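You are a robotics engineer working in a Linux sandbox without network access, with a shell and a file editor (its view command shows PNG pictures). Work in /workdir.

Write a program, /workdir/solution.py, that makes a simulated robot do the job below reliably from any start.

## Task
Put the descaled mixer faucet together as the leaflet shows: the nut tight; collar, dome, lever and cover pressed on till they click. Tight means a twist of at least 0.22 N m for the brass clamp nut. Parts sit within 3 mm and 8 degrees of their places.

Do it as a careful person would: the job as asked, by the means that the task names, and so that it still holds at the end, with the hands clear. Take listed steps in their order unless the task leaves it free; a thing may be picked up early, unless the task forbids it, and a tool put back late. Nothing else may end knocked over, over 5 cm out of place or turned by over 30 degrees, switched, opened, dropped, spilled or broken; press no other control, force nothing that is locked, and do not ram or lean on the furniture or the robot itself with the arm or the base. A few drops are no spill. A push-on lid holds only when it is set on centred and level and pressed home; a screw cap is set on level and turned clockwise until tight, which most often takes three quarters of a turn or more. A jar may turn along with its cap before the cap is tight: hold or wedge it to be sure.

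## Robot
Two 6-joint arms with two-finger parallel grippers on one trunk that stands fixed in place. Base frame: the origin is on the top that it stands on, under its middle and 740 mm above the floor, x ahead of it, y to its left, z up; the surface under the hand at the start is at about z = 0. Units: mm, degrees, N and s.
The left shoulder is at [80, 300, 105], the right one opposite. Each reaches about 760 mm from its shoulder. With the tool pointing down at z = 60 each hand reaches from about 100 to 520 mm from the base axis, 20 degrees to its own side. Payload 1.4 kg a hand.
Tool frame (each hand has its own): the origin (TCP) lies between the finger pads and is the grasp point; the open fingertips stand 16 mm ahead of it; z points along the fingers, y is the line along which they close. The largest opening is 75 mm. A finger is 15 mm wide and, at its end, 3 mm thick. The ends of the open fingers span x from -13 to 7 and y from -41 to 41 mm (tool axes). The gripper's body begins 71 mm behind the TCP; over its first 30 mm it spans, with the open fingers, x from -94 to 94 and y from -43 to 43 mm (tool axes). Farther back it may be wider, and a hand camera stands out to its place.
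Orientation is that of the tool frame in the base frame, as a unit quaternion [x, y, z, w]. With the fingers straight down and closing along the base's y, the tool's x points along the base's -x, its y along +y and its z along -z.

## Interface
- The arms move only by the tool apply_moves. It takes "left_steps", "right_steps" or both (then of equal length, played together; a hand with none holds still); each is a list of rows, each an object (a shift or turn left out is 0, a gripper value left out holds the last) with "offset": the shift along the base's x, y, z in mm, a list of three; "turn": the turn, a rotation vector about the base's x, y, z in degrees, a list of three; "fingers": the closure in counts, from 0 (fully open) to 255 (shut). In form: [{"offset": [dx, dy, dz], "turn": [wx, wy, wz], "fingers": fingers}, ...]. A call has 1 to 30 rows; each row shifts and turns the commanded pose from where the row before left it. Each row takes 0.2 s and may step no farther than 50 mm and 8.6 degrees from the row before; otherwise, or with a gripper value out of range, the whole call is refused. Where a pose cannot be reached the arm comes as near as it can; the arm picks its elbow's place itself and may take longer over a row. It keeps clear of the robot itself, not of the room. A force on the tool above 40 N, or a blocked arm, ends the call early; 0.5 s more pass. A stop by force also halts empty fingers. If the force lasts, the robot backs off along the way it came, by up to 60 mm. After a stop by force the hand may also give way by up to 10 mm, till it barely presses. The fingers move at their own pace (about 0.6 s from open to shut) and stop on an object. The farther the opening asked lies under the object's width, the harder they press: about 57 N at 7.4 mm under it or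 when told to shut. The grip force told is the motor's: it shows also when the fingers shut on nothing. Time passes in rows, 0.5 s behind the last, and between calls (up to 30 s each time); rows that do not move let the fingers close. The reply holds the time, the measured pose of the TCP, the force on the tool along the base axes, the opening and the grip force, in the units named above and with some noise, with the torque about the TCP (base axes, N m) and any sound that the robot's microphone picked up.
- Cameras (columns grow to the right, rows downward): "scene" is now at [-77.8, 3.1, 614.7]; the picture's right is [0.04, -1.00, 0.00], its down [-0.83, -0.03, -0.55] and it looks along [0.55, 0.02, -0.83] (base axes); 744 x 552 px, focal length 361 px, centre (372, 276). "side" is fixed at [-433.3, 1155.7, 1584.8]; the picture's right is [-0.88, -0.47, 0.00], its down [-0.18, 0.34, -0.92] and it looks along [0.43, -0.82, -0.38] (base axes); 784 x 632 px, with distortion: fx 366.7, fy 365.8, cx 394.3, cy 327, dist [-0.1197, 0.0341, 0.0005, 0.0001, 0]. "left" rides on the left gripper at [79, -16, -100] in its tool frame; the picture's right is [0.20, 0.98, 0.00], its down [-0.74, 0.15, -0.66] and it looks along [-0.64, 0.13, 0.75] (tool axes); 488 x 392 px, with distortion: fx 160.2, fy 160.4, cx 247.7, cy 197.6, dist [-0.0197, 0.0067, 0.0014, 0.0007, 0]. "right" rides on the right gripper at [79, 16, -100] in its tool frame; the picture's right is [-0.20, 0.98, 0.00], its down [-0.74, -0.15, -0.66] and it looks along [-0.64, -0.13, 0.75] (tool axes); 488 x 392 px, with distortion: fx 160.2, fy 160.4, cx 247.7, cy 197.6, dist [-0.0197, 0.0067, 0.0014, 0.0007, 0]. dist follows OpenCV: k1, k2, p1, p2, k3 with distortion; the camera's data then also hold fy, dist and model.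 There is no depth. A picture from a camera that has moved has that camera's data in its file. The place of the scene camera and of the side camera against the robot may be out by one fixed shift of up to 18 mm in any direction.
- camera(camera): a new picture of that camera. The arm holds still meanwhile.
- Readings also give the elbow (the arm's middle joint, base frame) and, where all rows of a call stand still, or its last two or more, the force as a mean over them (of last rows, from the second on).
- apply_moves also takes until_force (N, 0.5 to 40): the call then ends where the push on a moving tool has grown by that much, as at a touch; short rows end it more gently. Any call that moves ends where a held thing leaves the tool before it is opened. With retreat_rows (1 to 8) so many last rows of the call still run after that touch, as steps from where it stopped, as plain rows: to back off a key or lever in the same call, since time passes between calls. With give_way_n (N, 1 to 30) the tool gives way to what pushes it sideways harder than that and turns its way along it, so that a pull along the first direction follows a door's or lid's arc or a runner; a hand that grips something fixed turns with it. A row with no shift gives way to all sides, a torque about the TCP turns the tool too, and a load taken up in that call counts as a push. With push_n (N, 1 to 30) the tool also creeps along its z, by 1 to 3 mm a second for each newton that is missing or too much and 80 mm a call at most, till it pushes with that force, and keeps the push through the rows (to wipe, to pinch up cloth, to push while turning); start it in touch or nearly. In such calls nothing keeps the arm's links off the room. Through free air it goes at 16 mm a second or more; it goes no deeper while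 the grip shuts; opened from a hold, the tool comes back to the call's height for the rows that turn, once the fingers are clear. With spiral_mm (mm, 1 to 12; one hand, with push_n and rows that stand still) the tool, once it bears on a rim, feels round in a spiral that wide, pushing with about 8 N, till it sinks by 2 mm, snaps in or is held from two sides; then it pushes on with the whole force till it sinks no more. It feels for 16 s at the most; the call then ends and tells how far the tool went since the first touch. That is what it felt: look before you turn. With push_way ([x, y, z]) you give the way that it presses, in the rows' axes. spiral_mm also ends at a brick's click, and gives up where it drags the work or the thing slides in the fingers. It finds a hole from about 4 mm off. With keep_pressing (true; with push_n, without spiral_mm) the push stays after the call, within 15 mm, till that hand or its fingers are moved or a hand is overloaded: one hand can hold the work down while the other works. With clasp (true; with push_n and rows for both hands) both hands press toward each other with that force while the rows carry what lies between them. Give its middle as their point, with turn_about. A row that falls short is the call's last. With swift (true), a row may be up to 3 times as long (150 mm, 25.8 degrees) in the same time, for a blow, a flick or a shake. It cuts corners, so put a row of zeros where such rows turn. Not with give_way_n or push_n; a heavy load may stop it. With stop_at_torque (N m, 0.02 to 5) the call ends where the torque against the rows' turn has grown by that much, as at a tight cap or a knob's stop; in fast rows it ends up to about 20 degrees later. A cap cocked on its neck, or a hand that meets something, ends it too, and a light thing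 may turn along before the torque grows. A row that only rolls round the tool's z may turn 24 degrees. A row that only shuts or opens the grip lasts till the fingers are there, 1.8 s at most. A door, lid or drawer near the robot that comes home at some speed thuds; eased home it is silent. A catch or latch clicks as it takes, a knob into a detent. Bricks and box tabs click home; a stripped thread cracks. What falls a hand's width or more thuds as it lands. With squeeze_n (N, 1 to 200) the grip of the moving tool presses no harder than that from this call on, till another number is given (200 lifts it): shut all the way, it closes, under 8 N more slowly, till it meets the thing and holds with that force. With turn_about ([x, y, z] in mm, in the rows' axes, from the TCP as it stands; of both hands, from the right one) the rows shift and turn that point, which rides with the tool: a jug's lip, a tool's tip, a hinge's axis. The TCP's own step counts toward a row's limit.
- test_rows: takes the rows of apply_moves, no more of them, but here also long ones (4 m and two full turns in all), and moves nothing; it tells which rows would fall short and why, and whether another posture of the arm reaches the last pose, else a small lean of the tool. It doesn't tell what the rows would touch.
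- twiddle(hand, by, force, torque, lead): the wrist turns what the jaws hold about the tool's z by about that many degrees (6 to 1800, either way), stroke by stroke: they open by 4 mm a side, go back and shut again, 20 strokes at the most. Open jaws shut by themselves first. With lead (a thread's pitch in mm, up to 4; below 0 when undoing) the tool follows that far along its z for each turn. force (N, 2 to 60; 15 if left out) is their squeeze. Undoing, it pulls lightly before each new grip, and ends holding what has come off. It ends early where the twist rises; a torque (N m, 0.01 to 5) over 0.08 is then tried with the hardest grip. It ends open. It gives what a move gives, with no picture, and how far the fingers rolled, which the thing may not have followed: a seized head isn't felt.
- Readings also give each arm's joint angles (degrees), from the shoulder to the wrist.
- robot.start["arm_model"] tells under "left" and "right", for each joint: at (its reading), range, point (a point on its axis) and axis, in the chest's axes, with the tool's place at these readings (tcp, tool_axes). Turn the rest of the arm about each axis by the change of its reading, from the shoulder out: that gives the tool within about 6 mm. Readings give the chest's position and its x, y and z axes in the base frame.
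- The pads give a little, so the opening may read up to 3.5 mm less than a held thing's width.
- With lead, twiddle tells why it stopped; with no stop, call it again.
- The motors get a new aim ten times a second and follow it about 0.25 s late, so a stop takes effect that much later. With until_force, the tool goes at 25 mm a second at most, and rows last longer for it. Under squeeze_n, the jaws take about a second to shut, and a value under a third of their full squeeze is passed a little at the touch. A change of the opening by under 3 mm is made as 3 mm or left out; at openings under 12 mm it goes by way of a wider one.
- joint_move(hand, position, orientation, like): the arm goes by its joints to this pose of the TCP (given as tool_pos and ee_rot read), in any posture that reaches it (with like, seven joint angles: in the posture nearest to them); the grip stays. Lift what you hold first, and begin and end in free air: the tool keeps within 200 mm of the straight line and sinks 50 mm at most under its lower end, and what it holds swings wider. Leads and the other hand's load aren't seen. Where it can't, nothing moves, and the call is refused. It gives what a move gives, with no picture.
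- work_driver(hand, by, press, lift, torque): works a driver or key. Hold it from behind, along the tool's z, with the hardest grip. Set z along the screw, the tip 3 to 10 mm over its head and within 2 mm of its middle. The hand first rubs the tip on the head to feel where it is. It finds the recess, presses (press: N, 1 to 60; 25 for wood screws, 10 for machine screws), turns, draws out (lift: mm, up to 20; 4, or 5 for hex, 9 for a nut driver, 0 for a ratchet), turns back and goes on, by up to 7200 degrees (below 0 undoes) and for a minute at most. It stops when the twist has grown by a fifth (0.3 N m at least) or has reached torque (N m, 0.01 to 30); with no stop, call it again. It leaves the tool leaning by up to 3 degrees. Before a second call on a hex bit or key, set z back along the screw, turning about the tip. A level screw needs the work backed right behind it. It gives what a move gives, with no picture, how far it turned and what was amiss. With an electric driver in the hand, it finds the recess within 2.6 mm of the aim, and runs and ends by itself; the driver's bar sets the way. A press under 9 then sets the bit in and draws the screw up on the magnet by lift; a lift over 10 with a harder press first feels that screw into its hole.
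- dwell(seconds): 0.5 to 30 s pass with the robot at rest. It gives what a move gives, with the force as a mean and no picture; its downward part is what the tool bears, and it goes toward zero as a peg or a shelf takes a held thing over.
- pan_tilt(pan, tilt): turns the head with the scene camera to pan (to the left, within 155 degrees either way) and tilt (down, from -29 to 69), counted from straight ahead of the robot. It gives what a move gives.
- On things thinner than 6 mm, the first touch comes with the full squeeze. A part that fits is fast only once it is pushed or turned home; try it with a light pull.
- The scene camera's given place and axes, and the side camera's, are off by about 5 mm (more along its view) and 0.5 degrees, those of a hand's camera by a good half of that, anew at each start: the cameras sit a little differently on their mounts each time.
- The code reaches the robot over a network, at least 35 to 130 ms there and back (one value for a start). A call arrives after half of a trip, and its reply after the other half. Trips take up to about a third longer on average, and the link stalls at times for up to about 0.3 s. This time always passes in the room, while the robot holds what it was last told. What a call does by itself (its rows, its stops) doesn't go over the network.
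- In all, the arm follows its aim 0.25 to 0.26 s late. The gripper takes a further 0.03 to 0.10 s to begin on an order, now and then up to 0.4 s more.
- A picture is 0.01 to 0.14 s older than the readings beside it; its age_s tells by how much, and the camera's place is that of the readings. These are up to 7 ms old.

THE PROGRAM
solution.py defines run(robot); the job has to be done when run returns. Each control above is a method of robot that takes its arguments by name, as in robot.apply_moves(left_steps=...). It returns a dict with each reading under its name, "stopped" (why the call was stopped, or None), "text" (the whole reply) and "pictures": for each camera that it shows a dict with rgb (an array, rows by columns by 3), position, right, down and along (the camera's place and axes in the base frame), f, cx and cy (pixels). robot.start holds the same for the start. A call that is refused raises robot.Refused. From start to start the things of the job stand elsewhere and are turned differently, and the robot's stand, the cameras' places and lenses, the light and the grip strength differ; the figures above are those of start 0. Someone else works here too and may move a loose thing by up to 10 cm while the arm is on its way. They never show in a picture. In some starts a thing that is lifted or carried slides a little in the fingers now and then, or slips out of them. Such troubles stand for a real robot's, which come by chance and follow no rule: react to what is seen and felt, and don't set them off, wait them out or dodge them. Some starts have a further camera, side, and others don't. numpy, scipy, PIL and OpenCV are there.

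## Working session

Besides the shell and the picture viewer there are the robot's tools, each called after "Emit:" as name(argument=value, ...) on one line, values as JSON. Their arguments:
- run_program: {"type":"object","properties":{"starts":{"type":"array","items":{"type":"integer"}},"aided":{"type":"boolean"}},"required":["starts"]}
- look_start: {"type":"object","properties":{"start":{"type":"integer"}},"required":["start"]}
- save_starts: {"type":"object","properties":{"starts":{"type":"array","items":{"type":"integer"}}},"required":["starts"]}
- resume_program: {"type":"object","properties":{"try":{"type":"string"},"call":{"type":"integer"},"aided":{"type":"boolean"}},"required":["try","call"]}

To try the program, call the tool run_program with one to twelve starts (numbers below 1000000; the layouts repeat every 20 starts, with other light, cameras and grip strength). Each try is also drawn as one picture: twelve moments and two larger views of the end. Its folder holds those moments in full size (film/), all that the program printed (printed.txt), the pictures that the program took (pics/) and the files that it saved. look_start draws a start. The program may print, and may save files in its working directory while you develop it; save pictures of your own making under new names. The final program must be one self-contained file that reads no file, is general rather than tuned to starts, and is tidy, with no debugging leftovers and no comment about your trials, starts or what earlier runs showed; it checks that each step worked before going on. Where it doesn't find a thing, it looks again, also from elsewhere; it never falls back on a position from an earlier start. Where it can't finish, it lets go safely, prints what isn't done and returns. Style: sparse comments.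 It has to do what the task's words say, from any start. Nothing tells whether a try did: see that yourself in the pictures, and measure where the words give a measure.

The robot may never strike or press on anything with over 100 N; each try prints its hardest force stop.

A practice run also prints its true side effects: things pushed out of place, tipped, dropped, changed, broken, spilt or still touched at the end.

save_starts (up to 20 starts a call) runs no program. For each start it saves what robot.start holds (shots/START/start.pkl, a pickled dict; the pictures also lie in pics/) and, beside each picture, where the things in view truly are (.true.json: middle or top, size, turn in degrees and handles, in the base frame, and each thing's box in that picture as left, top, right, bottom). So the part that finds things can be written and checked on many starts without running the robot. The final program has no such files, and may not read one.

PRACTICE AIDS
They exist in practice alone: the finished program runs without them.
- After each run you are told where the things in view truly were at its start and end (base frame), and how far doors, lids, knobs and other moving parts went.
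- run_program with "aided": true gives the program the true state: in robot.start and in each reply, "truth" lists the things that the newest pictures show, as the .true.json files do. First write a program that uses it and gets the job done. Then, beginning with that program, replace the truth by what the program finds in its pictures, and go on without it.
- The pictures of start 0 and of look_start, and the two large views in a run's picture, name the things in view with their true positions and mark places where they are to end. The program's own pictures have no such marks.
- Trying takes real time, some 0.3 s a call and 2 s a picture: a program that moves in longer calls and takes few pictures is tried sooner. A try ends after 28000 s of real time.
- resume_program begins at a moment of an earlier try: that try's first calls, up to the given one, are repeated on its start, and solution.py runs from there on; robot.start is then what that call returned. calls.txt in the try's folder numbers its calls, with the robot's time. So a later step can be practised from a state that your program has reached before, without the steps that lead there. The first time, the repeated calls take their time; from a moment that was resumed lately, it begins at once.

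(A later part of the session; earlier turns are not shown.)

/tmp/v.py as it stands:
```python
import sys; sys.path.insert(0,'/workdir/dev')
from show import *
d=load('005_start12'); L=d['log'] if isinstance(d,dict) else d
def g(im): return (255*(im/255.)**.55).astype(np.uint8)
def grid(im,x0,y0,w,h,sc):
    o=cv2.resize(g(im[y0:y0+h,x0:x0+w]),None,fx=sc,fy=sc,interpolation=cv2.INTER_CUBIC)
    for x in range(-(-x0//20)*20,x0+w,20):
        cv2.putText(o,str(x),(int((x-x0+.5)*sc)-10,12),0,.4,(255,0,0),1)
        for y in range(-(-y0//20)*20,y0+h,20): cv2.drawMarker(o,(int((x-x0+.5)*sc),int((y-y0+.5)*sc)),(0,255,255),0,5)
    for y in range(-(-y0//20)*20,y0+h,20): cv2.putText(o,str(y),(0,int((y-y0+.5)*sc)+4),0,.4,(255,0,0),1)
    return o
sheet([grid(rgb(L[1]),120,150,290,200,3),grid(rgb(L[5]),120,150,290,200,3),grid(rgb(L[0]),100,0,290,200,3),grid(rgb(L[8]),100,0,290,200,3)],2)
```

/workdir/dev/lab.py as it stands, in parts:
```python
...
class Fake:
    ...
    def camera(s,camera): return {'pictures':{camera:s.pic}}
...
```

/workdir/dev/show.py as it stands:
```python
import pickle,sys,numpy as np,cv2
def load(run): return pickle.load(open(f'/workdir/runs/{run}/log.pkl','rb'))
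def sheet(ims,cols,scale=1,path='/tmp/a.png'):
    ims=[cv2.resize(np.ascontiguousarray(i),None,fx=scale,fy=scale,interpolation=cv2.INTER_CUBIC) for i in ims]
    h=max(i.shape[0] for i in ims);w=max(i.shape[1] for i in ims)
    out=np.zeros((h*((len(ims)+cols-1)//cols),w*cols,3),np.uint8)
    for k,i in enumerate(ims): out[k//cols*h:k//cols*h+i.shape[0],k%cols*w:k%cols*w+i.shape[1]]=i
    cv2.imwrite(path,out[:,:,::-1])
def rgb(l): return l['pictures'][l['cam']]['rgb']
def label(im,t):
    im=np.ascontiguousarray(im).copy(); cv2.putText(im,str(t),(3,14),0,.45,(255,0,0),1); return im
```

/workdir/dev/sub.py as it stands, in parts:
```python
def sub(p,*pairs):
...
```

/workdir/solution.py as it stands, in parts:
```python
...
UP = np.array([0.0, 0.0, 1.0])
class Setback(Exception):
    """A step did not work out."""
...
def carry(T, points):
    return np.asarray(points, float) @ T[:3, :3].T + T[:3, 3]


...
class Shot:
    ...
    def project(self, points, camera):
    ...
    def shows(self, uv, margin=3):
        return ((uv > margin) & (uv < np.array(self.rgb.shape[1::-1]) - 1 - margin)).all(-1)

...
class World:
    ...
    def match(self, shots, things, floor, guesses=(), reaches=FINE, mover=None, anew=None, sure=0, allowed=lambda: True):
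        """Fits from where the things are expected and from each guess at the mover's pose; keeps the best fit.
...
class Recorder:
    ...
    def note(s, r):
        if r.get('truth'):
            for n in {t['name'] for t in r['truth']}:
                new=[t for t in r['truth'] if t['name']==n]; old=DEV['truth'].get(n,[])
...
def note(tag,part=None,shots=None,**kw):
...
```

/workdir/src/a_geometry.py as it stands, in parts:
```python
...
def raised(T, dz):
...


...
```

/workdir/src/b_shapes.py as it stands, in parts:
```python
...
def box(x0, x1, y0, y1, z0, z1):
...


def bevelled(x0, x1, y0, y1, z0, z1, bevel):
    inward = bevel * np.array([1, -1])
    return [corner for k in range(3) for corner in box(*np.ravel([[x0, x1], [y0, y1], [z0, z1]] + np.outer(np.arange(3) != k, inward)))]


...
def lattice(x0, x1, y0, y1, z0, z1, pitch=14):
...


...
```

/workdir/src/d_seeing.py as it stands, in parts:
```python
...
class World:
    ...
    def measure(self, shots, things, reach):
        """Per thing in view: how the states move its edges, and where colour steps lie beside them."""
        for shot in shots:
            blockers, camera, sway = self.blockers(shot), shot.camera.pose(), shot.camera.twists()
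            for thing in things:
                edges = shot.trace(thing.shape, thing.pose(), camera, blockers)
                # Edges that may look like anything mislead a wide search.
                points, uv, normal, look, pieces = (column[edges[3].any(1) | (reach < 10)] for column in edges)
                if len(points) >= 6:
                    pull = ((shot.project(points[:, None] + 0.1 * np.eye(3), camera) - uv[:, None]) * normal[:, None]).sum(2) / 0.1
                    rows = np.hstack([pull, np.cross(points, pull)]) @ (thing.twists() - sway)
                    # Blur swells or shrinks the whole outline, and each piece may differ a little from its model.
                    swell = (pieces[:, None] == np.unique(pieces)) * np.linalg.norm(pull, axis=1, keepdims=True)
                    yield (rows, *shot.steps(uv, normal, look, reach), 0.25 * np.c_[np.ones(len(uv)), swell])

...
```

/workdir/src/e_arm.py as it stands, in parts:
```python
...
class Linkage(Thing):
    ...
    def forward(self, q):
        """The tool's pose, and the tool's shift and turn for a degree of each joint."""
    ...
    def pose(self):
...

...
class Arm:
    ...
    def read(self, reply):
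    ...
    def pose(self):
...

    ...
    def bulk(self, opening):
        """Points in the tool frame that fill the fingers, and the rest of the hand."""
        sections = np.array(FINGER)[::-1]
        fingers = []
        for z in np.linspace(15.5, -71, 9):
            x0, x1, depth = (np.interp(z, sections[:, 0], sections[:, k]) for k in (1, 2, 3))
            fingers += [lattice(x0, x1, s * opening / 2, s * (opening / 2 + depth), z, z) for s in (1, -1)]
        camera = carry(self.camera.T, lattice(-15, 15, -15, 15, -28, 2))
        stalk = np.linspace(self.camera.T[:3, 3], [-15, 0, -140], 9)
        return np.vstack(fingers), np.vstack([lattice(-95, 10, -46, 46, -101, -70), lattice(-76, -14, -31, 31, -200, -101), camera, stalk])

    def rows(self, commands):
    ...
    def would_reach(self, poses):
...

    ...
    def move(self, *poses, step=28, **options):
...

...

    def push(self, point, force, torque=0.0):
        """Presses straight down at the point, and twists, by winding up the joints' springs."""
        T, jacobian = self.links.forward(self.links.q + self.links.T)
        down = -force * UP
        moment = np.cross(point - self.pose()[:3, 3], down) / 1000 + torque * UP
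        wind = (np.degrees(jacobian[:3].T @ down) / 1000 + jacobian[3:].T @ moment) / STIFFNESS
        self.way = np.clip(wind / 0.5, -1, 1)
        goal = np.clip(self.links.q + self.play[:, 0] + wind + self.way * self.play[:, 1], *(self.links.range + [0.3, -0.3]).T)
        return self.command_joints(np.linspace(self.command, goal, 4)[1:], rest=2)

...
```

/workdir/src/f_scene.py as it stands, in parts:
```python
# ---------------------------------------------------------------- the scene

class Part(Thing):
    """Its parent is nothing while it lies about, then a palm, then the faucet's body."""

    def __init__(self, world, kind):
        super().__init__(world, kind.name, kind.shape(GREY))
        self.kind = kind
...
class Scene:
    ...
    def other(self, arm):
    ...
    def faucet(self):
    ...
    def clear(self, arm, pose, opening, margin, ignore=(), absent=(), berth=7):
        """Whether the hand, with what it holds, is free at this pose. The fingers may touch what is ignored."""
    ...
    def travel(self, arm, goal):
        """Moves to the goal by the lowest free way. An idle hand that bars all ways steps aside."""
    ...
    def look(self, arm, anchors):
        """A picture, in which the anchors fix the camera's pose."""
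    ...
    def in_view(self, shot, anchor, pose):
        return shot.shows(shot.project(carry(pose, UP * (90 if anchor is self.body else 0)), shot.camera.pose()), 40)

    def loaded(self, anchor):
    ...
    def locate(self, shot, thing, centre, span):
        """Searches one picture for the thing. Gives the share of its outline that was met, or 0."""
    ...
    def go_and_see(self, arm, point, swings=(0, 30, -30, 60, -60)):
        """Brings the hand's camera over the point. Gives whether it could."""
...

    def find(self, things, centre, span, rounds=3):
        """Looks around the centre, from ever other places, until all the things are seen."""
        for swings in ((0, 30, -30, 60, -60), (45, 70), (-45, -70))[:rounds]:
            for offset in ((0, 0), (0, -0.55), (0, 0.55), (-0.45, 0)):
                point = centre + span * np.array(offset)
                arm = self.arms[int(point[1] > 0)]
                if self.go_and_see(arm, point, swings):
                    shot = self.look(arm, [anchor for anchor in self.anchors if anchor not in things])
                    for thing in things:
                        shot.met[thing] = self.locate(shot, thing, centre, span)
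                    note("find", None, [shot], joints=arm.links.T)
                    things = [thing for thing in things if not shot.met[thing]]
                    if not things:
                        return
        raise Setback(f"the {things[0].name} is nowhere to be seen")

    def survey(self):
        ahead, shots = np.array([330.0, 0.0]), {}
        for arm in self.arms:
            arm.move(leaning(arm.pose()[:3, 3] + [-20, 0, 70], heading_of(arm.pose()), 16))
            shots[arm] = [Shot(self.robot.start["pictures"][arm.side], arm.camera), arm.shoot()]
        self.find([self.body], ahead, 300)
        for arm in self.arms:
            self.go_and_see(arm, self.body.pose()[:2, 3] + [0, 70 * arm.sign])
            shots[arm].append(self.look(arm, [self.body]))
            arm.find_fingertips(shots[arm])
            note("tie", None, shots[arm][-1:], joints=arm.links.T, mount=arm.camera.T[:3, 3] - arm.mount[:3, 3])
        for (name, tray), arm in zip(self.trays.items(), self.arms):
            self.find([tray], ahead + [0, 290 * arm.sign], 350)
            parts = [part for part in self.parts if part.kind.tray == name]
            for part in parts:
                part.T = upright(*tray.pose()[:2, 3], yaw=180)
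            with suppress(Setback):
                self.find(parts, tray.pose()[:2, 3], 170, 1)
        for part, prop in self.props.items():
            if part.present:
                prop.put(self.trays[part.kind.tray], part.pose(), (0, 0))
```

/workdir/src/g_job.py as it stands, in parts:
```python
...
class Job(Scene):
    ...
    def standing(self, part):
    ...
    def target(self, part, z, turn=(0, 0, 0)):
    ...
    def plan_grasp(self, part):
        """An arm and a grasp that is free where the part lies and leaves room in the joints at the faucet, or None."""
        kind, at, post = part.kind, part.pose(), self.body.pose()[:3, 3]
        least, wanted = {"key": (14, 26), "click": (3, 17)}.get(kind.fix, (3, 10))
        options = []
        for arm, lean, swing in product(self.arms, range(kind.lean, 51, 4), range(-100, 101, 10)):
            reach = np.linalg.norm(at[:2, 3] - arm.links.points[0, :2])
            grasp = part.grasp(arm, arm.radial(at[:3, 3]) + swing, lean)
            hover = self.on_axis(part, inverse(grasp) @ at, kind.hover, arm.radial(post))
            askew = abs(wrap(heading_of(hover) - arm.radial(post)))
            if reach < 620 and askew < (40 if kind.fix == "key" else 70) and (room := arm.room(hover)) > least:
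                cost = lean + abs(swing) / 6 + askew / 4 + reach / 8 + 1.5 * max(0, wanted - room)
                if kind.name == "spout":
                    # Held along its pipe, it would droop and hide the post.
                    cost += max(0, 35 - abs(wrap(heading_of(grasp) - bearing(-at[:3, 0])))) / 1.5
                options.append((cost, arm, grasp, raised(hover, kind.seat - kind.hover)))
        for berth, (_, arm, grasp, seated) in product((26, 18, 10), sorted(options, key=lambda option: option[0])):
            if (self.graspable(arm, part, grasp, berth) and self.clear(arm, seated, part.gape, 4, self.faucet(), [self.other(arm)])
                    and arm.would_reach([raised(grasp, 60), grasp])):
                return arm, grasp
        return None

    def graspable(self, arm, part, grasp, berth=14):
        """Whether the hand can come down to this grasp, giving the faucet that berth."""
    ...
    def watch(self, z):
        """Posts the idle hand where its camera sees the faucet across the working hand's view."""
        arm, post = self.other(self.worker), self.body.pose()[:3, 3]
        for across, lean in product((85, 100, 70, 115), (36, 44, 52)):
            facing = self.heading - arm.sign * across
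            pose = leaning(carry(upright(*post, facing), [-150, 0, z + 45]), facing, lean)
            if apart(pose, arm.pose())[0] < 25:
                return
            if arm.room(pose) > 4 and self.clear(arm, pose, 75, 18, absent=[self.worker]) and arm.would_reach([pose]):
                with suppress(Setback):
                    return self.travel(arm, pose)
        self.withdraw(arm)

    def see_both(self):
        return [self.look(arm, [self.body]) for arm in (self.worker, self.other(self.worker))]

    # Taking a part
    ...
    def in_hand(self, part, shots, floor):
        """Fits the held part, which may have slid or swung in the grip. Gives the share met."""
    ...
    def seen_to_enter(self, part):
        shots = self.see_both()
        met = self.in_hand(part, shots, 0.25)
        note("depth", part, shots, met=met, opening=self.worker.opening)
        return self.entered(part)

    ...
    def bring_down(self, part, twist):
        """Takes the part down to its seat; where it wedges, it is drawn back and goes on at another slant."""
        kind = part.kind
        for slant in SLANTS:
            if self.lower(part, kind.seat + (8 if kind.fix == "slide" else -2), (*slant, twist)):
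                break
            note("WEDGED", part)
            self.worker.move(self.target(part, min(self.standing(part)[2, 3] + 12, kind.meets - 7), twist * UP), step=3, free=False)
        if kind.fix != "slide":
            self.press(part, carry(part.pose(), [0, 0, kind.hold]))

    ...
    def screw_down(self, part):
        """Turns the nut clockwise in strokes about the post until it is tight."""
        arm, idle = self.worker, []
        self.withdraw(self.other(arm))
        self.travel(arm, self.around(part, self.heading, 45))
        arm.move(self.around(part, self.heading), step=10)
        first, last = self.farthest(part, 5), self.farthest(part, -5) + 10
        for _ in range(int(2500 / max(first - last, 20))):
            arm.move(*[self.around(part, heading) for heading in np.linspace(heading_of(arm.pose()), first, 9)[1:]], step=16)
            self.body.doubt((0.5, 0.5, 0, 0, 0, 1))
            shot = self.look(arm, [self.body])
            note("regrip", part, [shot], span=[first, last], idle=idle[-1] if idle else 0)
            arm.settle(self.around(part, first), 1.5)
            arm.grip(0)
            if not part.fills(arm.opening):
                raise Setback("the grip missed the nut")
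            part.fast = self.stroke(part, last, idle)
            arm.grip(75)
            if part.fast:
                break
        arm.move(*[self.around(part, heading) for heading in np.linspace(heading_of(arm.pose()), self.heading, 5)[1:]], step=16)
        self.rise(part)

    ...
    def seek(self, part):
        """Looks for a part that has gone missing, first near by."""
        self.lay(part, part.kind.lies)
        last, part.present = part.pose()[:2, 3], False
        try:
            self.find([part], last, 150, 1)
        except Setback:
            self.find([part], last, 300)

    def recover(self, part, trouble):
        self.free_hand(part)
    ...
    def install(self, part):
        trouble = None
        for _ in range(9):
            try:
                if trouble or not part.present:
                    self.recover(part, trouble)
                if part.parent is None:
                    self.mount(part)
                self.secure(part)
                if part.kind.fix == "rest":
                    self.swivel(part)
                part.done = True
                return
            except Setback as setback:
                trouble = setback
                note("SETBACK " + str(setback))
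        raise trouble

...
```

```bash
cd /workdir; sed -n 158,186p runs/031_start250/log.txt | cut -c1-200; echo; sed -n 176,216p runs/031_start252/log.txt | cut -c1-200; cat dev/moved.py; python dev/moved.py 031_start256 031_start250 031_start254 031_start252 031_start257 2>&1 | cut -c1-200 | head -60
```

```text
[654] plan cove at [270.8 189.3   4. ] t0.0 y180.0 arm=left heading=-67.7 lean=34.0 post=-44.6 room=24.2
[660] approach cove at [269.6 189.1   4. ] t0.0 y180.0 TRUE [278 192   4] t0 y-180 | oran.80 #97 met=0.92
[667] approach cove at [269.8 189.2   3.9] t0.0 y180.0 TRUE [278 192   4] t0 y-180 | oran.81 #98 met=0.72
[674] gripped cove at [269.8 189.2   3.9] t0.0 y180.0 opening=21.1
[676] lifted cove at [287.9 187.4  72.7] t2.6 y179.8 palm [-4  0 -2][0 1 0] TRUE [298 184  70] t1 y179 | #99 met=0.51 opening=21.1
CHECKPOINT 10a call 678 cpu 82
[680] align cove on [ -2.8   7.9 227.3] t1.7 y18.0 palm [-8  0  4][1 0 0] TRUE [ -3   7 225] t2 y17 | body.56 | body.59 #100 met=0.93 opening=21.1
[680] SETBACK the cover slid in the grip
[692] plan cove at [278.9 190.6   3.9] t0.0 y-179.5 arm=left heading=-76.6 lean=34.0 post=-44.7 room=24.5
[695] approach cove at [268.2 189.8   3.9] t0.0 y-179.5 TRUE [277 192   4] t0 y-180 | oran.72 #101 met=0.92
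[700] approach cove at [267.9 189.5   3.8] t0.0 y-179.5 TRUE [277 192   4] t0 y-180 | oran.78 #102 met=0.74
[705] gripped cove at [267.9 189.5   3.8] t0.0 y-179.5 opening=20.6
[707] lifted cove at [267.2 189.1  67.1] t0.1 y-179.6 palm [-1  0  0][0 0 0] TRUE [275 192  67] t0 y-178 | #103 met=0.4 opening=20.6
CHECKPOINT 10a call 709 cpu 85
[711] align cove on [  0.9   4.3 232.1] t1.3 y27.3 palm [-1  0 -1][0 0 0] TRUE [  1   3 231] t1 y28 | body.58 | body.57 #104 met=0.84 opening=20.6
[721] align cove on [  1.9  -1.  222.4] t0.7 y27.5 palm [-1  0 -1][0 0 0] TRUE [  2  -2 221] t1 y29 | body.58 | body.57 #105 met=0.88 opening=20.6
[731] pressed n=5 z=226.0 force=9.8
[732] pressed n=12 z=223.4 force=15.6
    apply_moves stopped: None | heard: snap
[733] pressed n=18 z=219.9 force=16.6
    apply_moves stopped: None | heard: pop
[734] BLOCKED cove on [ -0.7  -0.3 211.1] t0.5 y27.7
[737] align cove on [  0.5  -0.7 224.8] t0.3 y27.7 palm [-1  0 -1][0 0 0] TRUE [  1  -1 224] t1 y29 | body.57 | body.57 #106 met=0.92 opening=20.4
[740] align cove on [  0.5  -0.4 224. ] t0.3 y27.6 palm [-1  0  0][0 0 0] TRUE [  1  -1 223] t0 y29 | body.58 | body.58 #107 met=0.88 opening=20.4
    apply_moves stopped: None | heard: snap
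[754] pressed n=5 z=226.0 force=-1.1
[760] released cove on [ -0.3   0.1 209.1] t0.0 y27.7 TRUE [  0   0 209] t0 y29 | body.57 | body.60 #108 met=0.77 fast=1 lean=-40.0
CHECKPOINT 10 call 760 cpu 90
wall 2567 cpu 90

CHECKPOINT 9 call 749 cpu 100
[754] plan cove at [225.2 196.8   4. ] t0.0 y-180.0 arm=left heading=-72.0 lean=34.0 post=-45.6 room=25.1
[760] approach cove at [223.7 195.    4. ] t0.0 y-180.0 TRUE [228 192   4] t0 y-180 | oran.77 #102 met=0.91
[765] approach cove at [223.3 194.8   3.9] t0.0 y-180.0 TRUE [228 192   4] t0 y-180 | oran.75 #103 met=0.73
[772] gripped cove at [223.3 194.8   3.9] t0.0 y-180.0 opening=20.8
[774] lifted cove at [217.4 213.4  73. ] t9.6 y-179.9 palm [  9   0 -17][0 9 0] TRUE [227 192  65] t0 y-180 | #104 met=0.55 opening=20.8
[774] SETBACK the cover slid in the grip
[789] plan cove at [225.3 202.7   3.9] t0.0 y-179.8 arm=left heading=-70.5 lean=34.0 post=-45.6 room=25.0
[792] approach cove at [226.5 187.5   4. ] t0.0 y-179.8 TRUE [231 182   4] t0 y-180 | oran.75 #105 met=0.79
[792] SETBACK the cover is not where it was
[796] plan cove at [226.5 187.5   4. ] t0.0 y-179.8 arm=left heading=-64.1 lean=34.0 post=-45.6 room=24.9
[799] approach cove at [226.  186.1   3.9] t0.0 y-179.8 TRUE [231 182   4] t0 y-180 | oran.77 #106 met=0.85
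    apply_moves stopped: None | left hand out of reach, approached as far as the arm can: row 3 (row 3: the arm would meet the robot's body; short by 13.0 mm and 2.0 degrees)
    apply_moves stopped: None | left hand out of reach, approached as far as the arm can: row 1 (row 1: the arm would meet the robot's body; short by 16.0 mm and 1.0 degrees)
    apply_moves stopped: None | left hand out of reach, approached as far as the arm can: row 1 (row 1: the arm would meet the robot's body; short by 17.0 mm and 1.0 degrees)
    apply_moves stopped: None | left hand out of reach, approached as far as the arm can: row 1 (row 1: the arm would meet the robot's body; short by 16.0 mm and 1.0 degrees)
    apply_moves stopped: None | left hand out of reach, approached as far as the arm can: row 1 (row 1: the arm would meet the robot's body; short by 15.0 mm and 1.0 degrees)
[806] approach cove at [226.2 186.2   3.9] t0.0 y-179.8 TRUE [231 182   4] t0 y-180 | oran.79 #107 met=0.84
    apply_moves stopped: None | left hand out of reach, approached as far as the arm can: row 1 (row 1: the arm would meet the robot's body; short by 16.0 mm and 1.0 degrees)
    apply_moves stopped: None | left hand out of reach, approached as far as the arm can: row 1 (row 1: the arm would meet the robot's body; short by 16.0 mm and 1.0 degrees)
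    apply_moves stopped: None | left hand out of reach, approached as far as the arm can: row 1 (row 1: the arm would meet the robot's body; short by 15.0 mm and 1.0 degrees)
    apply_moves stopped: None | left hand out of reach, approached as far as the arm can: row 1 (row 1: the arm would meet the robot's body; short by 17.0 mm and 1.0 degrees)
    apply_moves stopped: None | left hand out of reach, approached as far as the arm can: row 1 (row 1: the arm would meet the robot's body; short by 17.0 mm and 1.0 degrees)
[813] gripped cove at [226.2 186.2   3.9] t0.0 y-179.8 opening=0.0
[813] SETBACK the grip missed the cover
[820] find | body.43(-1,4,0,0) yell.55(1,5,0,1) oran.59(-6,5,0,-179) cove.90(-3,4,0) #108 joints=[-0.9  0.2  0.4  1.3 -0.8 -5.5]
[821] plan cove at [227.6 186.1   4. ] t0.0 y-179.8 arm=left heading=-74.2 lean=34.0 post=-45.6 room=26.5
[824] approach cove at [226.2 186.9   3.9] t0.0 y-179.8 TRUE [231 182   4] t0 y-180 | oran.72 #109 met=0.8
[827] approach cove at [226.  186.6   3.9] t0.0 y-179.8 TRUE [231 182   4] t0 y-180 | oran.76 #110 met=0.61
[830] gripped cove at [226.  186.6   3.9] t0.0 y-179.8 opening=20.5
[832] lifted cove at [228.5 185.9  68.5] t1.3 y-179.8 palm [-2  0  0][0 0 0] TRUE [232 182  67] t1 y-178 | #111 met=0.35 opening=20.5
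CHECKPOINT 10a call 834 cpu 108
[836] align cove on [ -0.9   0.2 229.2] t1.8 y18.8 palm [-1  0 -1][0 0 0] TRUE [ -1  -1 228] t0 y21 | body.47 | body.56 #112 met=0.92 opening=20.5
[843] align cove on [  1.9   0.1 222.4] t0.2 y19.1 palm [-1  0 -1][0 1 0] TRUE [  2   0 221] t1 y22 | body.47 | body.56 #113 met=0.89 opening=20.5
[857] pressed n=5 z=225.5 force=7.2
[858] pressed n=12 z=223.1 force=14.9
    apply_moves stopped: None | heard: snap
[859] pressed n=18 z=219.1 force=20.2
[865] released cove on [  0.1   0.  208.6] t0.1 y18.9 TRUE [  0  -1 209] t0 y22 | body.47 | body.57 #114 met=0.76 fast=1 lean=-90.7
CHECKPOINT 10 call 865 cpu 115
wall 2575 cpu 115
"""moved.py RUN...: things whose true place jumped while no hand was within 60 mm."""
import sys,pickle,numpy as np
for run in sys.argv[1:]:
    st,calls=pickle.load(open(f'/workdir/runs/{run}/calls.pkl','rb')); last={}; near={}; out=[]
    for k,(n,kw,r) in enumerate([('s',{},st)]+calls):
        for key,c in last.items():
            for s in ('left','right'):
                if s+'_tool_pos' in r and np.linalg.norm(np.array(r[s+'_tool_pos'])-c[0])<50+35*('spout' in key[0] or 'lever' in key[0]): near[key]=1
        for t in r.get('truth') or []:
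            c=np.array(t['centre']); keys=[q for q in last if q[0]==t['name']]
            key=min(keys,key=lambda q:np.linalg.norm(last[q][0]-c)) if keys else None
            if key is None or 'ring' in t['name'] and len(keys)<2 and np.linalg.norm(last[key][0]-c)>110: key=(t['name'],len(keys))
            elif np.linalg.norm(last[key][0]-c)>(12 if 'body' not in key[0] and 'tray' not in key[0] else 5) and not near.get(key) and c[2]<85 and 'label' not in key[0] and abs(c[2]-last[key][0][2])<12: out.append(f"{t['name'].split()[-1]}@{k}{(c-last[key][0]).astype(int)}y{t['yaw']-last[key][1]:.0f}t{t['tilt']}")
            last[key]=(c,t['yaw']); near[key]=0
    print(run,*out[:6])
031_start256 body@7[-83   5   0]y1t0
031_start250
031_start254
031_start252
031_start257
```

```bash
cd /workdir; for d in runs/029_* runs/031_*; do echo -n "$(basename $d) "; awk '/plan cove/{f=1} f' $d/log.txt | grep -E "plan cove|pressed|heard|blocked|BLOCKED|SETBACK" | sed -E 's/.*plan cove at \[([^]]*)\].*arm=(.).*lean=([0-9]+).*room=([0-9]+).*/(\1 \2 L\3 r\4)/; s/.*pressed n=([0-9]+).*/\1/; s/.*blocked.*heard: snap.*/Bsnap/; s/.*blocked.*/B/; s/.*heard: ([a-z]+).*/\1/; s/.*BLOCKED.*/|/; s/.*SETBACK.*/SB/' | tr '\n' ' ' | tr -s ' '; echo; done; grep -c "body\.00" runs/031_*/log.txt | tr '\n' ' '; echo; grep -h "body\.00" runs/031_*/log.txt | awk '{print $2,$3}' | sort | uniq -c; grep -l "arm was blocked" runs/029_*/log.txt runs/031_*/log.txt | tr '\n' ' '
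```

```text
029_start224 (285.4 135.9 4. l L38 r24) 5 12 18 24 B 29 | 5 snap 12 
029_start225 
029_start226 (228.5 246. 4. l L38 r31) 5 12 snap 18 
029_start227 (227. 140.9 4. l L46 r43) SB (227. 140.9 4. l L46 r43) SB (227. 140.9 4. l L46 r43) SB (227. 140.9 4. l L46 r43) SB (227. 140.9 4. l L46 r43) 5 12 snap 18 
029_start228 
029_start229 (279.8 190.8 4. l L45 r43) 5 snap 12 
029_start230 
029_start231 (267. 137.7 4. l L34 r23) 5 snap 12 
029_start232 (223.6 194.6 4. l L30 r18) 5 12 snap 18 
029_start237 (282. 145.3 4. l L42 r36) 5 snap 12 
029_start238 (267.1 200.9 4. l L34 r25) 5 12 snap 18 
029_start239 
031_start249 (280.3 192.4 4. l L46 r44) 5 snap 12 
031_start250 (270.8 189.3 4. l L34 r24) SB (278.9 190.6 3.9 l L34 r24) 5 12 snap 18 pop | snap 5 
031_start251 (268.6 137.1 4. l L34 r23) 5 12 18 24 snap 29 
031_start252 (225.2 196.8 4. l L34 r25) SB (225.3 202.7 3.9 l L34 r25) SB (226.5 187.5 4. l L34 r24) SB (227.6 186.1 4. l L34 r26) 5 12 snap 18 
031_start253 (274.9 192.4 4. l L38 r31) 5 snap 12 
031_start254 (270.3 197.2 4. l L46 r47) 5 12 snap 18 
031_start255 (293.6 131. 4. l L38 r23) 5 snap 12 
031_start256 (278.8 194. 4. l L30 r20) 5 snap 12 
031_start257 (281.7 145.7 4. l L46 r43) 5 12 Bsnap 18 
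031_start258 (266.4 201.6 4. l L42 r40) 5 12 snap 18 
031_start259 (247.4 45.4 4. l L46 r35) 5 12 B 18 B 24 B 29 | 5 12 B 18 B 24 B 29 | 5 12 B 18 Bsnap 24 
031_start260 (278.3 190.9 4. l L46 r43) 5 12 B 18 B 24 B 29 | 5 12 snap 18 
runs/031_start249/log.txt:0 runs/031_start250/log.txt:1 runs/031_start251/log.txt:1 runs/031_start252/log.txt:1 runs/031_start253/log.txt:0 runs/031_start254/log.txt:1 runs/031_start255/log.txt:0 runs/031_start256/log.txt:2 runs/031_start257/log.txt:3 runs/031_start258/log.txt:2 runs/031_start259/log.txt:3 runs/031_start260/log.txt:4 
      2 align cove
     16 find |
runs/029_start224/log.txt runs/031_start257/log.txt runs/031_start259/log.txt runs/031_start260/log.txt 
```

```bash
cd /workdir; cat dev/replay.py; cat dev/v.py; python dev/v.py 031_start259 101
```

```text
"""replay.py RUN MAIN: runs the current sources open-loop on the recorded replies of a run."""
import sys,glob,os,pickle,cv2,numpy as np
class Replay:
    class Refused(Exception): pass
    def __init__(s,run): s.start,s.calls=pickle.load(open(f'/workdir/runs/{run}/calls.pkl','rb')); s.k=0
    def __getattr__(s,name):
        kind=lambda n,kw:(n,'fingers' in str(kw),tuple(k for k in kw if 'steps' in k),kw.get('camera'))
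        def call(**kw):
            if name=='test_rows':
                if s.calls[s.k][0]!=name: return {'text':'every row is in reach'}
            else:
                while s.calls[s.k][0]=='test_rows': s.k+=1
                want=kind(name,kw)
                if kind(*s.calls[s.k][:2])!=want:
                    if name=='apply_moves' and not want[1]: return s.last
                    while kind(*s.calls[s.k][:2])!=want: s.k+=1
            n,_,r=s.calls[s.k]; s.k+=1
            r=dict(r,pictures={c:dict(p,rgb=cv2.imdecode(p['rgb'],1)) for c,p in r.get('pictures',{}).items()})
            if 'left_tool_pos' in r: s.last=r
            return r
        return call
def load(main=None):
    G={}
    for f in sorted(glob.glob('/workdir/src/[a-y]_*.py'))+['/workdir/dev/z_dev.py']+([f'/workdir/dev/{main}.py'] if main else []): exec(compile(open(f).read(),f,'exec'),G)
    return G
if __name__=='__main__':
    for run in sys.argv[2:]:
        G=load(sys.argv[1]); d=f'/workdir/runs/re_{run}'; os.makedirs(d,exist_ok=True); os.chdir(d); G['run'](Replay(run))
import sys,cv2,numpy as np
# v.py run n[:x,y,w,h] ... [-s scale] : contact sheet of overlays
a=sys.argv[1:]; run=a[0]; sc=1; cols=2; ims=[]; i=1; crop=None
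while i<len(a):
    if a[i]=='-s': sc=float(a[i+1]); i+=2; continue
    if a[i]=='-c': cols=int(a[i+1]); i+=2; continue
    if a[i]=='-r': run=a[i+1]; i+=2; continue
    if a[i]=='-k': crop=[int(x) for x in a[i+1].split(',')]; i+=2; continue
    im=cv2.imread(f'/workdir/runs/{run}/v{int(a[i]):03d}.jpg'); x,y,w,h=crop or (268,300,440,400)
    for k in range(im.shape[1]//976):
        c=cv2.resize(im[y:y+h,k*976+x:k*976+x+w],None,fx=sc,fy=sc,interpolation=cv2.INTER_CUBIC); cv2.putText(c,a[i],(3,16),0,.6,(0,0,255),2); ims.append(c)
    i+=1
h=max(i.shape[0] for i in ims);w=max(i.shape[1] for i in ims); out=np.zeros((h*-(-len(ims)//cols),w*min(cols,len(ims)),3),np.uint8)
for k,i in enumerate(ims): out[k//cols*h:k//cols*h+i.shape[0],k%cols*w:k%cols*w+i.shape[1]]=i
cv2.imwrite('/tmp/a.png',out)
```

```bash
cd /workdir; python dev/v.py 031_start259 -k 138,200,700,584 101 -r 031_start260 107
```

```text
(no output)
```

View /tmp/a.png

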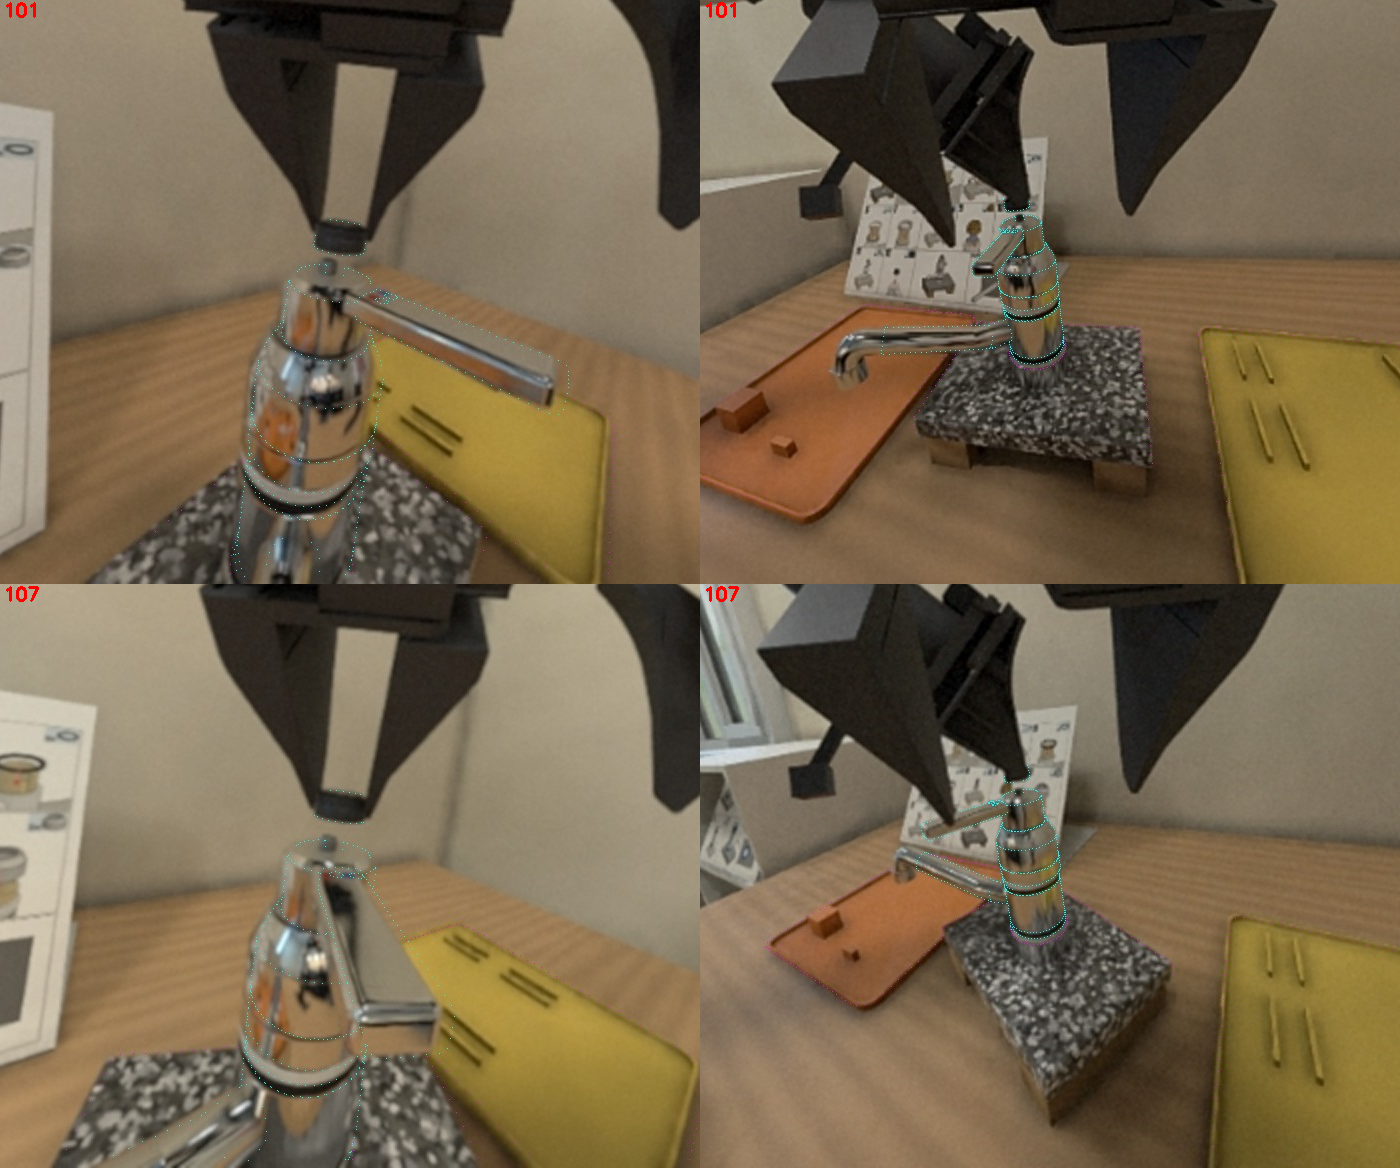

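```bash
cd /workdir; python dev/v.py 031_start252 -c 3 -s 2 -k 368,330,240,200 104 111 112 -r 031_start250 99 103 -r 031_start259 99
```

```text
(no output)
```

View /tmp/a.png

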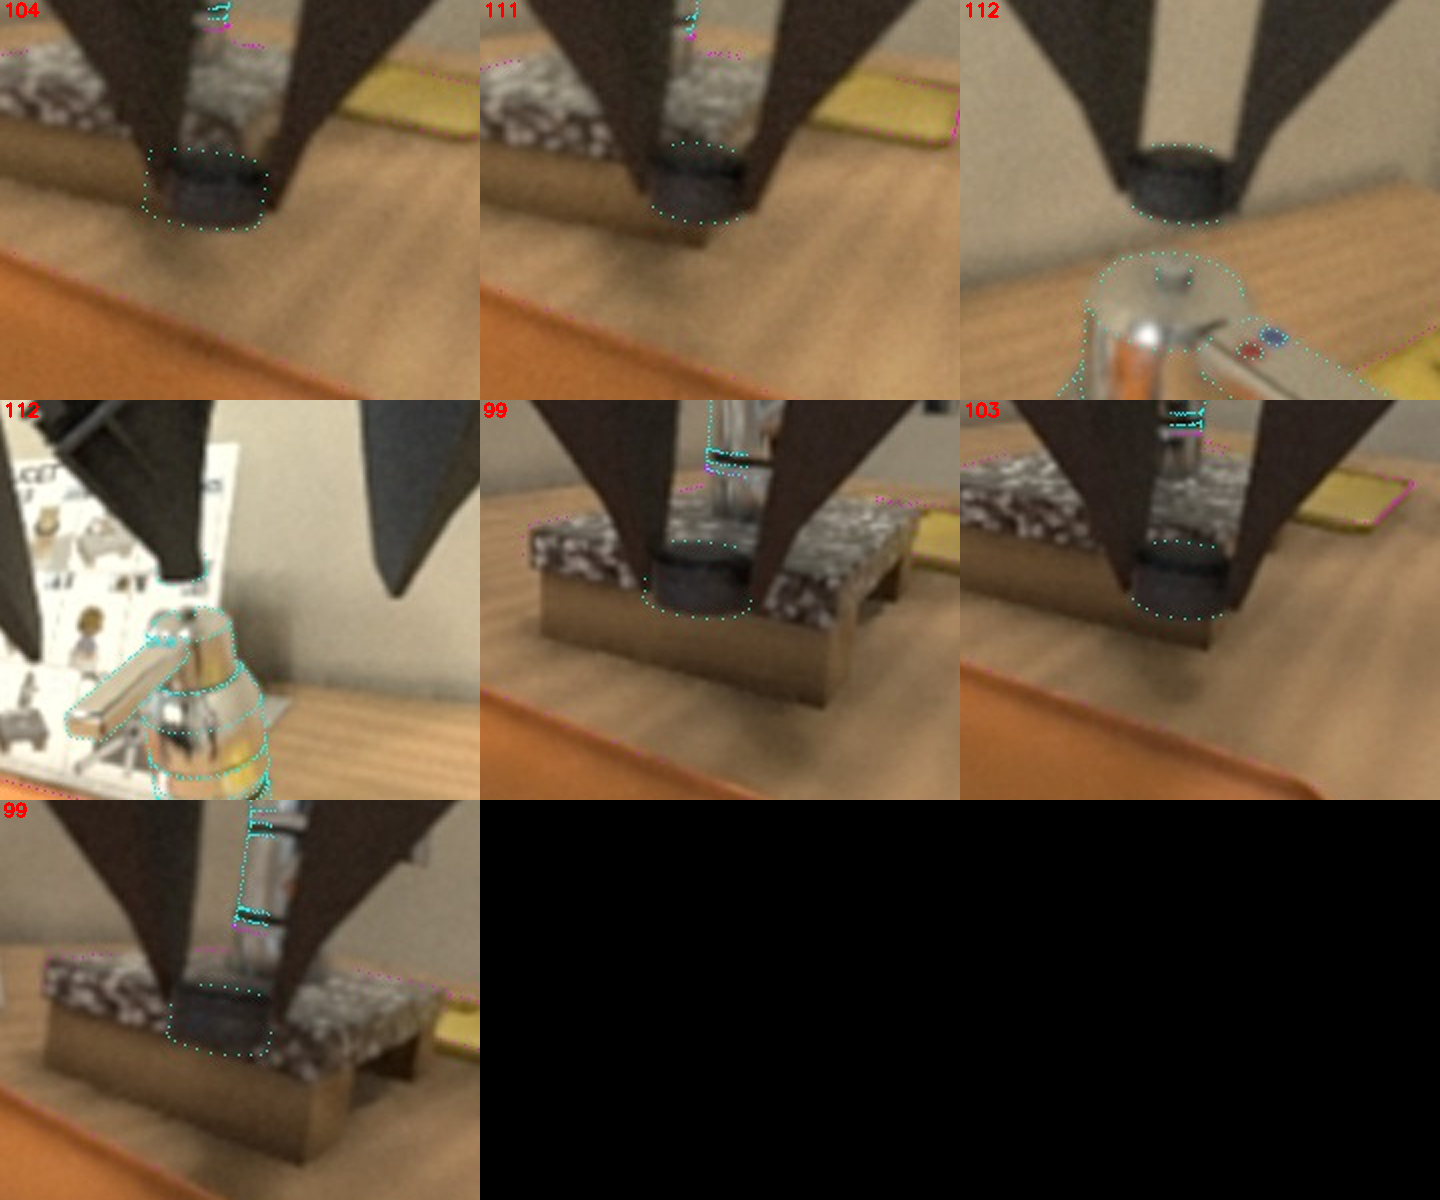

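```bash
cd /workdir; head -12 runs/031_start249/calls.txt | cut -c1-260; ls runs/031_start249 | grep -v -E "^ck_|^v[0-9]" ; ls runs/031_start249/pics | head -5; cat dev/sub.py; python -c "import pyflakes" ; df -h /workdir | tail -1; du -sh runs
```

```text
1 1.8 s apply_moves
2 1.9 s camera
3 3.6 s apply_moves
4 3.7 s camera
5 3.7 s test_rows
6 3.8 s test_rows
7 7.0 s apply_moves
8 7.0 s camera
9 8.8 s test_rows
10 8.9 s test_rows
11 10.7 s apply_moves
12 10.7 s camera
calls.pkl
calls.txt
film
film.png
log.txt
pics
printed.txt
solution.py
000_left.json
000_left.png
000_right.json
000_right.png
000_scene.json
def sub(p,*pairs):
    s=open(p).read()
    for a,b in pairs:
        if isinstance(a,tuple):
            i=s.index(a[0]); j=s.index(a[1],i); s=s[:i]+b+s[j:]
        else:
            assert s.count(a)==1,(p,a,s.count(a)); s=s.replace(a,b)
    open(p,'w').write(s)
/dev/vda        252G   14G   68G  17% /
12G	runsTraceback (most recent call last):
  File "<string>", line 1, in <module>
    import pyflakes
ModuleNotFoundError: No module named 'pyflakes'
```

```bash
cd /workdir; cat > /tmp/e.py <<'EOF'
import sys; sys.path.insert(0,'dev')
from sub import sub
sub('src/f_scene.py',
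("""        return shot.shows(shot.project(carry(pose, UP * (90 if anchor is self.body else 0)), shot.camera.pose()), 40)
""","""        points = carry(pose, np.outer((90, 140) if anchor is self.body else (0,), UP))
        return shot.shows(shot.project(points, shot.camera.pose()), 40).any()
"""),
("""# ---------------------------------------------------------------- the scene

""","""# ---------------------------------------------------------------- the scene

# The middle and the half width of the bench within the arms' reach.
AHEAD, BENCH = np.array([330.0, 0.0]), 520


"""),
("""                    self.travel(arm, pose)
                    return True
        return False
""","""                    with suppress(Setback):
                        self.travel(arm, pose)
                        return True
        return False
"""),
(("    def find(self, things","    def survey(self)"),'''    def find(self, things, centre, span, rounds=1):
        """Looks around the centre, from ever other places, until all the things are seen. Gives whether they were."""
        for swings in ((0, 30, -30, 60, -60), (45, 70), (-45, -70))[:rounds]:
            for offset in ((0, 0), (0, -0.55), (0, 0.55), (-0.45, 0)):
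                point = centre + span * np.array(offset)
                arm = self.arms[int(point[1] > 0)]
                if self.go_and_see(arm, point, swings):
                    shot = self.look(arm, [anchor for anchor in self.anchors if anchor not in things])
                    for thing in things:
                        shot.met[thing] = self.locate(shot, thing, centre, span)
                    note("find", None, [shot], joints=arm.links.T)
                    things = [thing for thing in things if not shot.met[thing]]
                    if not things:
                        return True
        return False

    def hunt(self, thing, centre, span):
        """Looks for the thing where it is likely to be, and then all over the bench."""
        if not (self.find([thing], centre, span, 3) or self.find([thing], AHEAD, BENCH)):
            raise Setback(f"the {thing.name} is nowhere to be seen")

'''),
("ahead, shots = np.array([330.0, 0.0]), {}","shots = {}"),
("self.find([self.body], ahead, 300)","self.hunt(self.body, AHEAD, 300)"),
("self.find([tray], ahead + [0, 290 * arm.sign], 350)","self.hunt(tray, AHEAD + [0, 290 * arm.sign], 350)"),
("""            with suppress(Setback):
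                self.find(parts, tray.pose()[:2, 3], 170, 1)
""","""            self.find(parts, tray.pose()[:2, 3], 170)
"""),
)
sub('src/g_job.py',
("""        try:
            self.find([part], last, 150, 1)
        except Setback:
            self.find([part], last, 300)
""","""        if not self.find([part], last, 150):
            self.hunt(part, last, 300)
"""),
("""        met = self.in_hand(part, shots, 0.25)
        note("depth", part, shots, met=met, opening""","""        self.in_hand(part, shots, 0.25)
        note("depth", part, shots, opening"""),
("""                note("SETBACK " + str(setback))
""","""                print(f"Setback: {setback}.")
                note("SETBACK " + str(setback))
"""),
)
sub('src/e_arm.py',
("def push(self, point, force, torque=0.0):","def push(self, point, force):"),
("Presses straight down at the point, and twists, by winding","Presses straight down at the point by winding"),
("T, jacobian = self.links.forward(self.links.q + self.links.T)\n        down","jacobian = self.links.forward(self.links.q + self.links.T)[1]\n        down"),
("down) / 1000 + torque * UP","down) / 1000"),
)
EOF
python /tmp/e.py
cat > final.sh <<'EOF'
#!/bin/bash
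cd /workdir; python - <<'PY'
import glob,re
parts=[''.join(l for l in open(f) if not re.match(r'\s*(note|checkpoint)\(',l)).strip('\n') for f in sorted(glob.glob('src/[a-y]_*.py'))]
open('solution.py','w').write('\n\n\n'.join(parts)+'\n')
PY
python -m py_compile solution.py; python dev/unused.py solution.py; wc solution.py
EOF
chmod +x final.sh
cat > dev/unused.py <<'EOF'
import ast,sys,re,builtins
src=open(sys.argv[1]).read(); t=ast.parse(src)
for f in ast.walk(t):
    if isinstance(f,ast.FunctionDef):
        st={n.id for n in ast.walk(f) if isinstance(n,ast.Name) and isinstance(n.ctx,ast.Store)}|{a.arg for a in f.args.args}
        ld={n.id for n in ast.walk(f) if isinstance(n,ast.Name) and isinstance(n.ctx,ast.Load)}
        u=st-ld-{'_','self'}
        if u: print('unused local',f.name,u)
names={n.name for n in ast.walk(t) if isinstance(n,(ast.FunctionDef,ast.ClassDef))}|{n.attr for n in ast.walk(t) if isinstance(n,ast.Attribute) and isinstance(n.ctx,ast.Store)}|{n.id for s in t.body if isinstance(s,ast.Assign) for n in ast.walk(s) if isinstance(n,ast.Name) and isinstance(n.ctx,ast.Store)}|{a.asname or a.name for n in ast.walk(t) if isinstance(n,(ast.Import,ast.ImportFrom)) for a in n.names}
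ld={n.id for n in ast.walk(t) if isinstance(n,ast.Name) and isinstance(n.ctx,ast.Load)}|{n.attr for n in ast.walk(t) if isinstance(n,ast.Attribute) and isinstance(n.ctx,ast.Load)}
print('never read:',sorted(names-ld-{'__init__','run'}))
allst={n.id for n in ast.walk(t) if isinstance(n,ast.Name) and isinstance(n.ctx,ast.Store)}|{a.arg for n in ast.walk(t) if isinstance(n,ast.arguments) for a in n.args+[x for x in (n.vararg,n.kwarg) if x]}|{n.name for n in ast.walk(t) if isinstance(n,ast.ExceptHandler)}
print('undefined:',{n.id for n in ast.walk(t) if isinstance(n,ast.Name)}-allst-names-set(dir(builtins)))
print('long lines:',[(k+1,len(l)) for k,l in enumerate(src.split('\n')) if len(l)>130])
EOF
./final.sh; grep -n "push(" solution.py
```

```text
unused local edges {'eye'}
unused local screw_down {'shot'}
never read: []
undefined: set()
long lines: [(222, 136), (551, 131), (763, 139), (1168, 131), (1367, 132)]
 1654  9606 79971 solution.py
861:    def push(self, point, force):
1392:            if not arm.push(point, force):
1394:        arm.push(point, 0)
1517:                    arm.push(arm.pose()[:3, 3], 0)
```

```bash
cd /workdir; cat > /tmp/e.py <<'EOF'
import sys; sys.path.insert(0,'dev')
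from sub import sub
sub('src/g_job.py',
("""            shot = self.look(arm, [self.body])
            note("regrip", part, [shot], span""","""            self.look(arm, [self.body])
            note("regrip", part, span"""),
("""            if (self.graspable(arm, part, grasp, berth) and self.clear(arm, seated, part.gape, 4, self.faucet(), [self.other(arm)])
                    and arm.would_reach([raised(grasp, 60), grasp])):
""","""            if (self.graspable(arm, part, grasp, berth)
                    and self.clear(arm, seated, part.gape, 4, self.faucet(), [self.other(arm)])
                    and arm.would_reach([raised(grasp, 60), grasp])):
"""),
("""            self.worker.move(self.target(part, min(self.standing(part)[2, 3] + 12, kind.meets - 7), twist * UP), step=3, free=False)
""","""            back = min(self.standing(part)[2, 3] + 12, kind.meets - 7)
            self.worker.move(self.target(part, back, twist * UP), step=3, free=False)
"""),
)
sub('src/b_shapes.py',
("""    inward = bevel * np.array([1, -1])
    return [corner for k in range(3) for corner in box(*np.ravel([[x0, x1], [y0, y1], [z0, z1]] + np.outer(np.arange(3) != k, inward)))]
""","""    spans, inward = np.array([[x0, x1], [y0, y1], [z0, z1]]), bevel * np.array([1, -1])
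    return [corner for k in range(3) for corner in box(*np.ravel(spans + np.outer(np.arange(3) != k, inward)))]
"""))
sub('src/d_seeing.py',
("""                    pull = ((shot.project(points[:, None] + 0.1 * np.eye(3), camera) - uv[:, None]) * normal[:, None]).sum(2) / 0.1
""","""                    drift = (shot.project(points[:, None] + 0.1 * np.eye(3), camera) - uv[:, None]) / 0.1
                    pull = (drift * normal[:, None]).sum(2)
"""))
sub('src/e_arm.py',
("""        return np.vstack(fingers), np.vstack([lattice(-95, 10, -46, 46, -101, -70), lattice(-76, -14, -31, 31, -200, -101), camera, stalk])
""","""        housing = [lattice(-95, 10, -46, 46, -101, -70), lattice(-76, -14, -31, 31, -200, -101)]
        return np.vstack(fingers), np.vstack([*housing, camera, stalk])
"""))
EOF
python /tmp/e.py; export OMP_NUM_THREADS=1; cp dev/z_dev.py /tmp/z_dev_backup.py; (time python dev/replay.py main7 031_start259) 2>&1 | tail -5; grep -E "align cove|SETBACK|Traceback|Error" runs/re_031_start259/log.txt | cut -c1-170; diff <(cut -d']' -f2- runs/re_031_start259/log.txt | head -60) <(cut -d']' -f2- runs/031_start259/log.txt | head -60) | head -10 | cut -c1-200; ./final.sh
```

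```text
The faucet is put together.

real	1m37.664s
user	1m36.962s
sys	0m0.732s
[759] align cove on [  7.7  -4.1 232.7] t0.8 y1.0 palm [ 0  0 -1][0 0 0] TRUE [  9  -5 232] t2 y-2 | body.57 | body.61 #89 met=0.89 opening=20.7
[767] align cove on [  3.4   1.3 221.4] t0.5 y0.5 palm [ 0  0 -1][0 0 0] TRUE [  4   1 221] t1 y-2 | body.54 | body.62 #90 met=0.91 opening=20.7
[797] align cove on [  0.7   2.3 227.8] t0.8 y0.5 palm [ 0  0 -1][0 0 0] TRUE [  1   2 227] t2 y-3 | body.56 | body.63 #91 met=0.9 opening=20.7
[804] align cove on [  5.2  -1.2 221.4] t1.2 y0.7 palm [ 0  0 -1][0 0 0] TRUE [  6  -2 220] t3 y-3 | body.54 | body.61 #92 met=0.88 opening=20.7
[836] align cove on [ -3.3   3.2 228.2] t4.3 y1.0 palm [-2  0 -3][-2  4  2] TRUE [ -3   3 222] t20 y-8 | body.57 | body.61 #93 met=0.84 opening=20.7
[844] align cove on [  1.8  -0.5 224.5] t0.8 y1.1 palm [-1  0 -3][-2  4  2] TRUE [  3  -1 220] t16 y-8 | body.54 | body.61 #94 met=0.76 opening=20.7
8c8
< CHECKPOINT s call 32 cpu 11
---
> CHECKPOINT s call 32 cpu 10
14c14
< CHECKPOINT 0a call 49 cpu 14
---
> CHECKPOINT 0a call 49 cpu 13
17,19c17,19
<  depth WR on [ -0.2  -0.1 152.4] t0.1 y74.2 palm [-1  0  0][0 1 0] TRUE [  0   0 151] t1 y71 | body.77 | body.75 #13 opening=52.3
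unused local edges {'eye'}
never read: []
undefined: set()
long lines: []
 1658  9615 80095 solution.py
```

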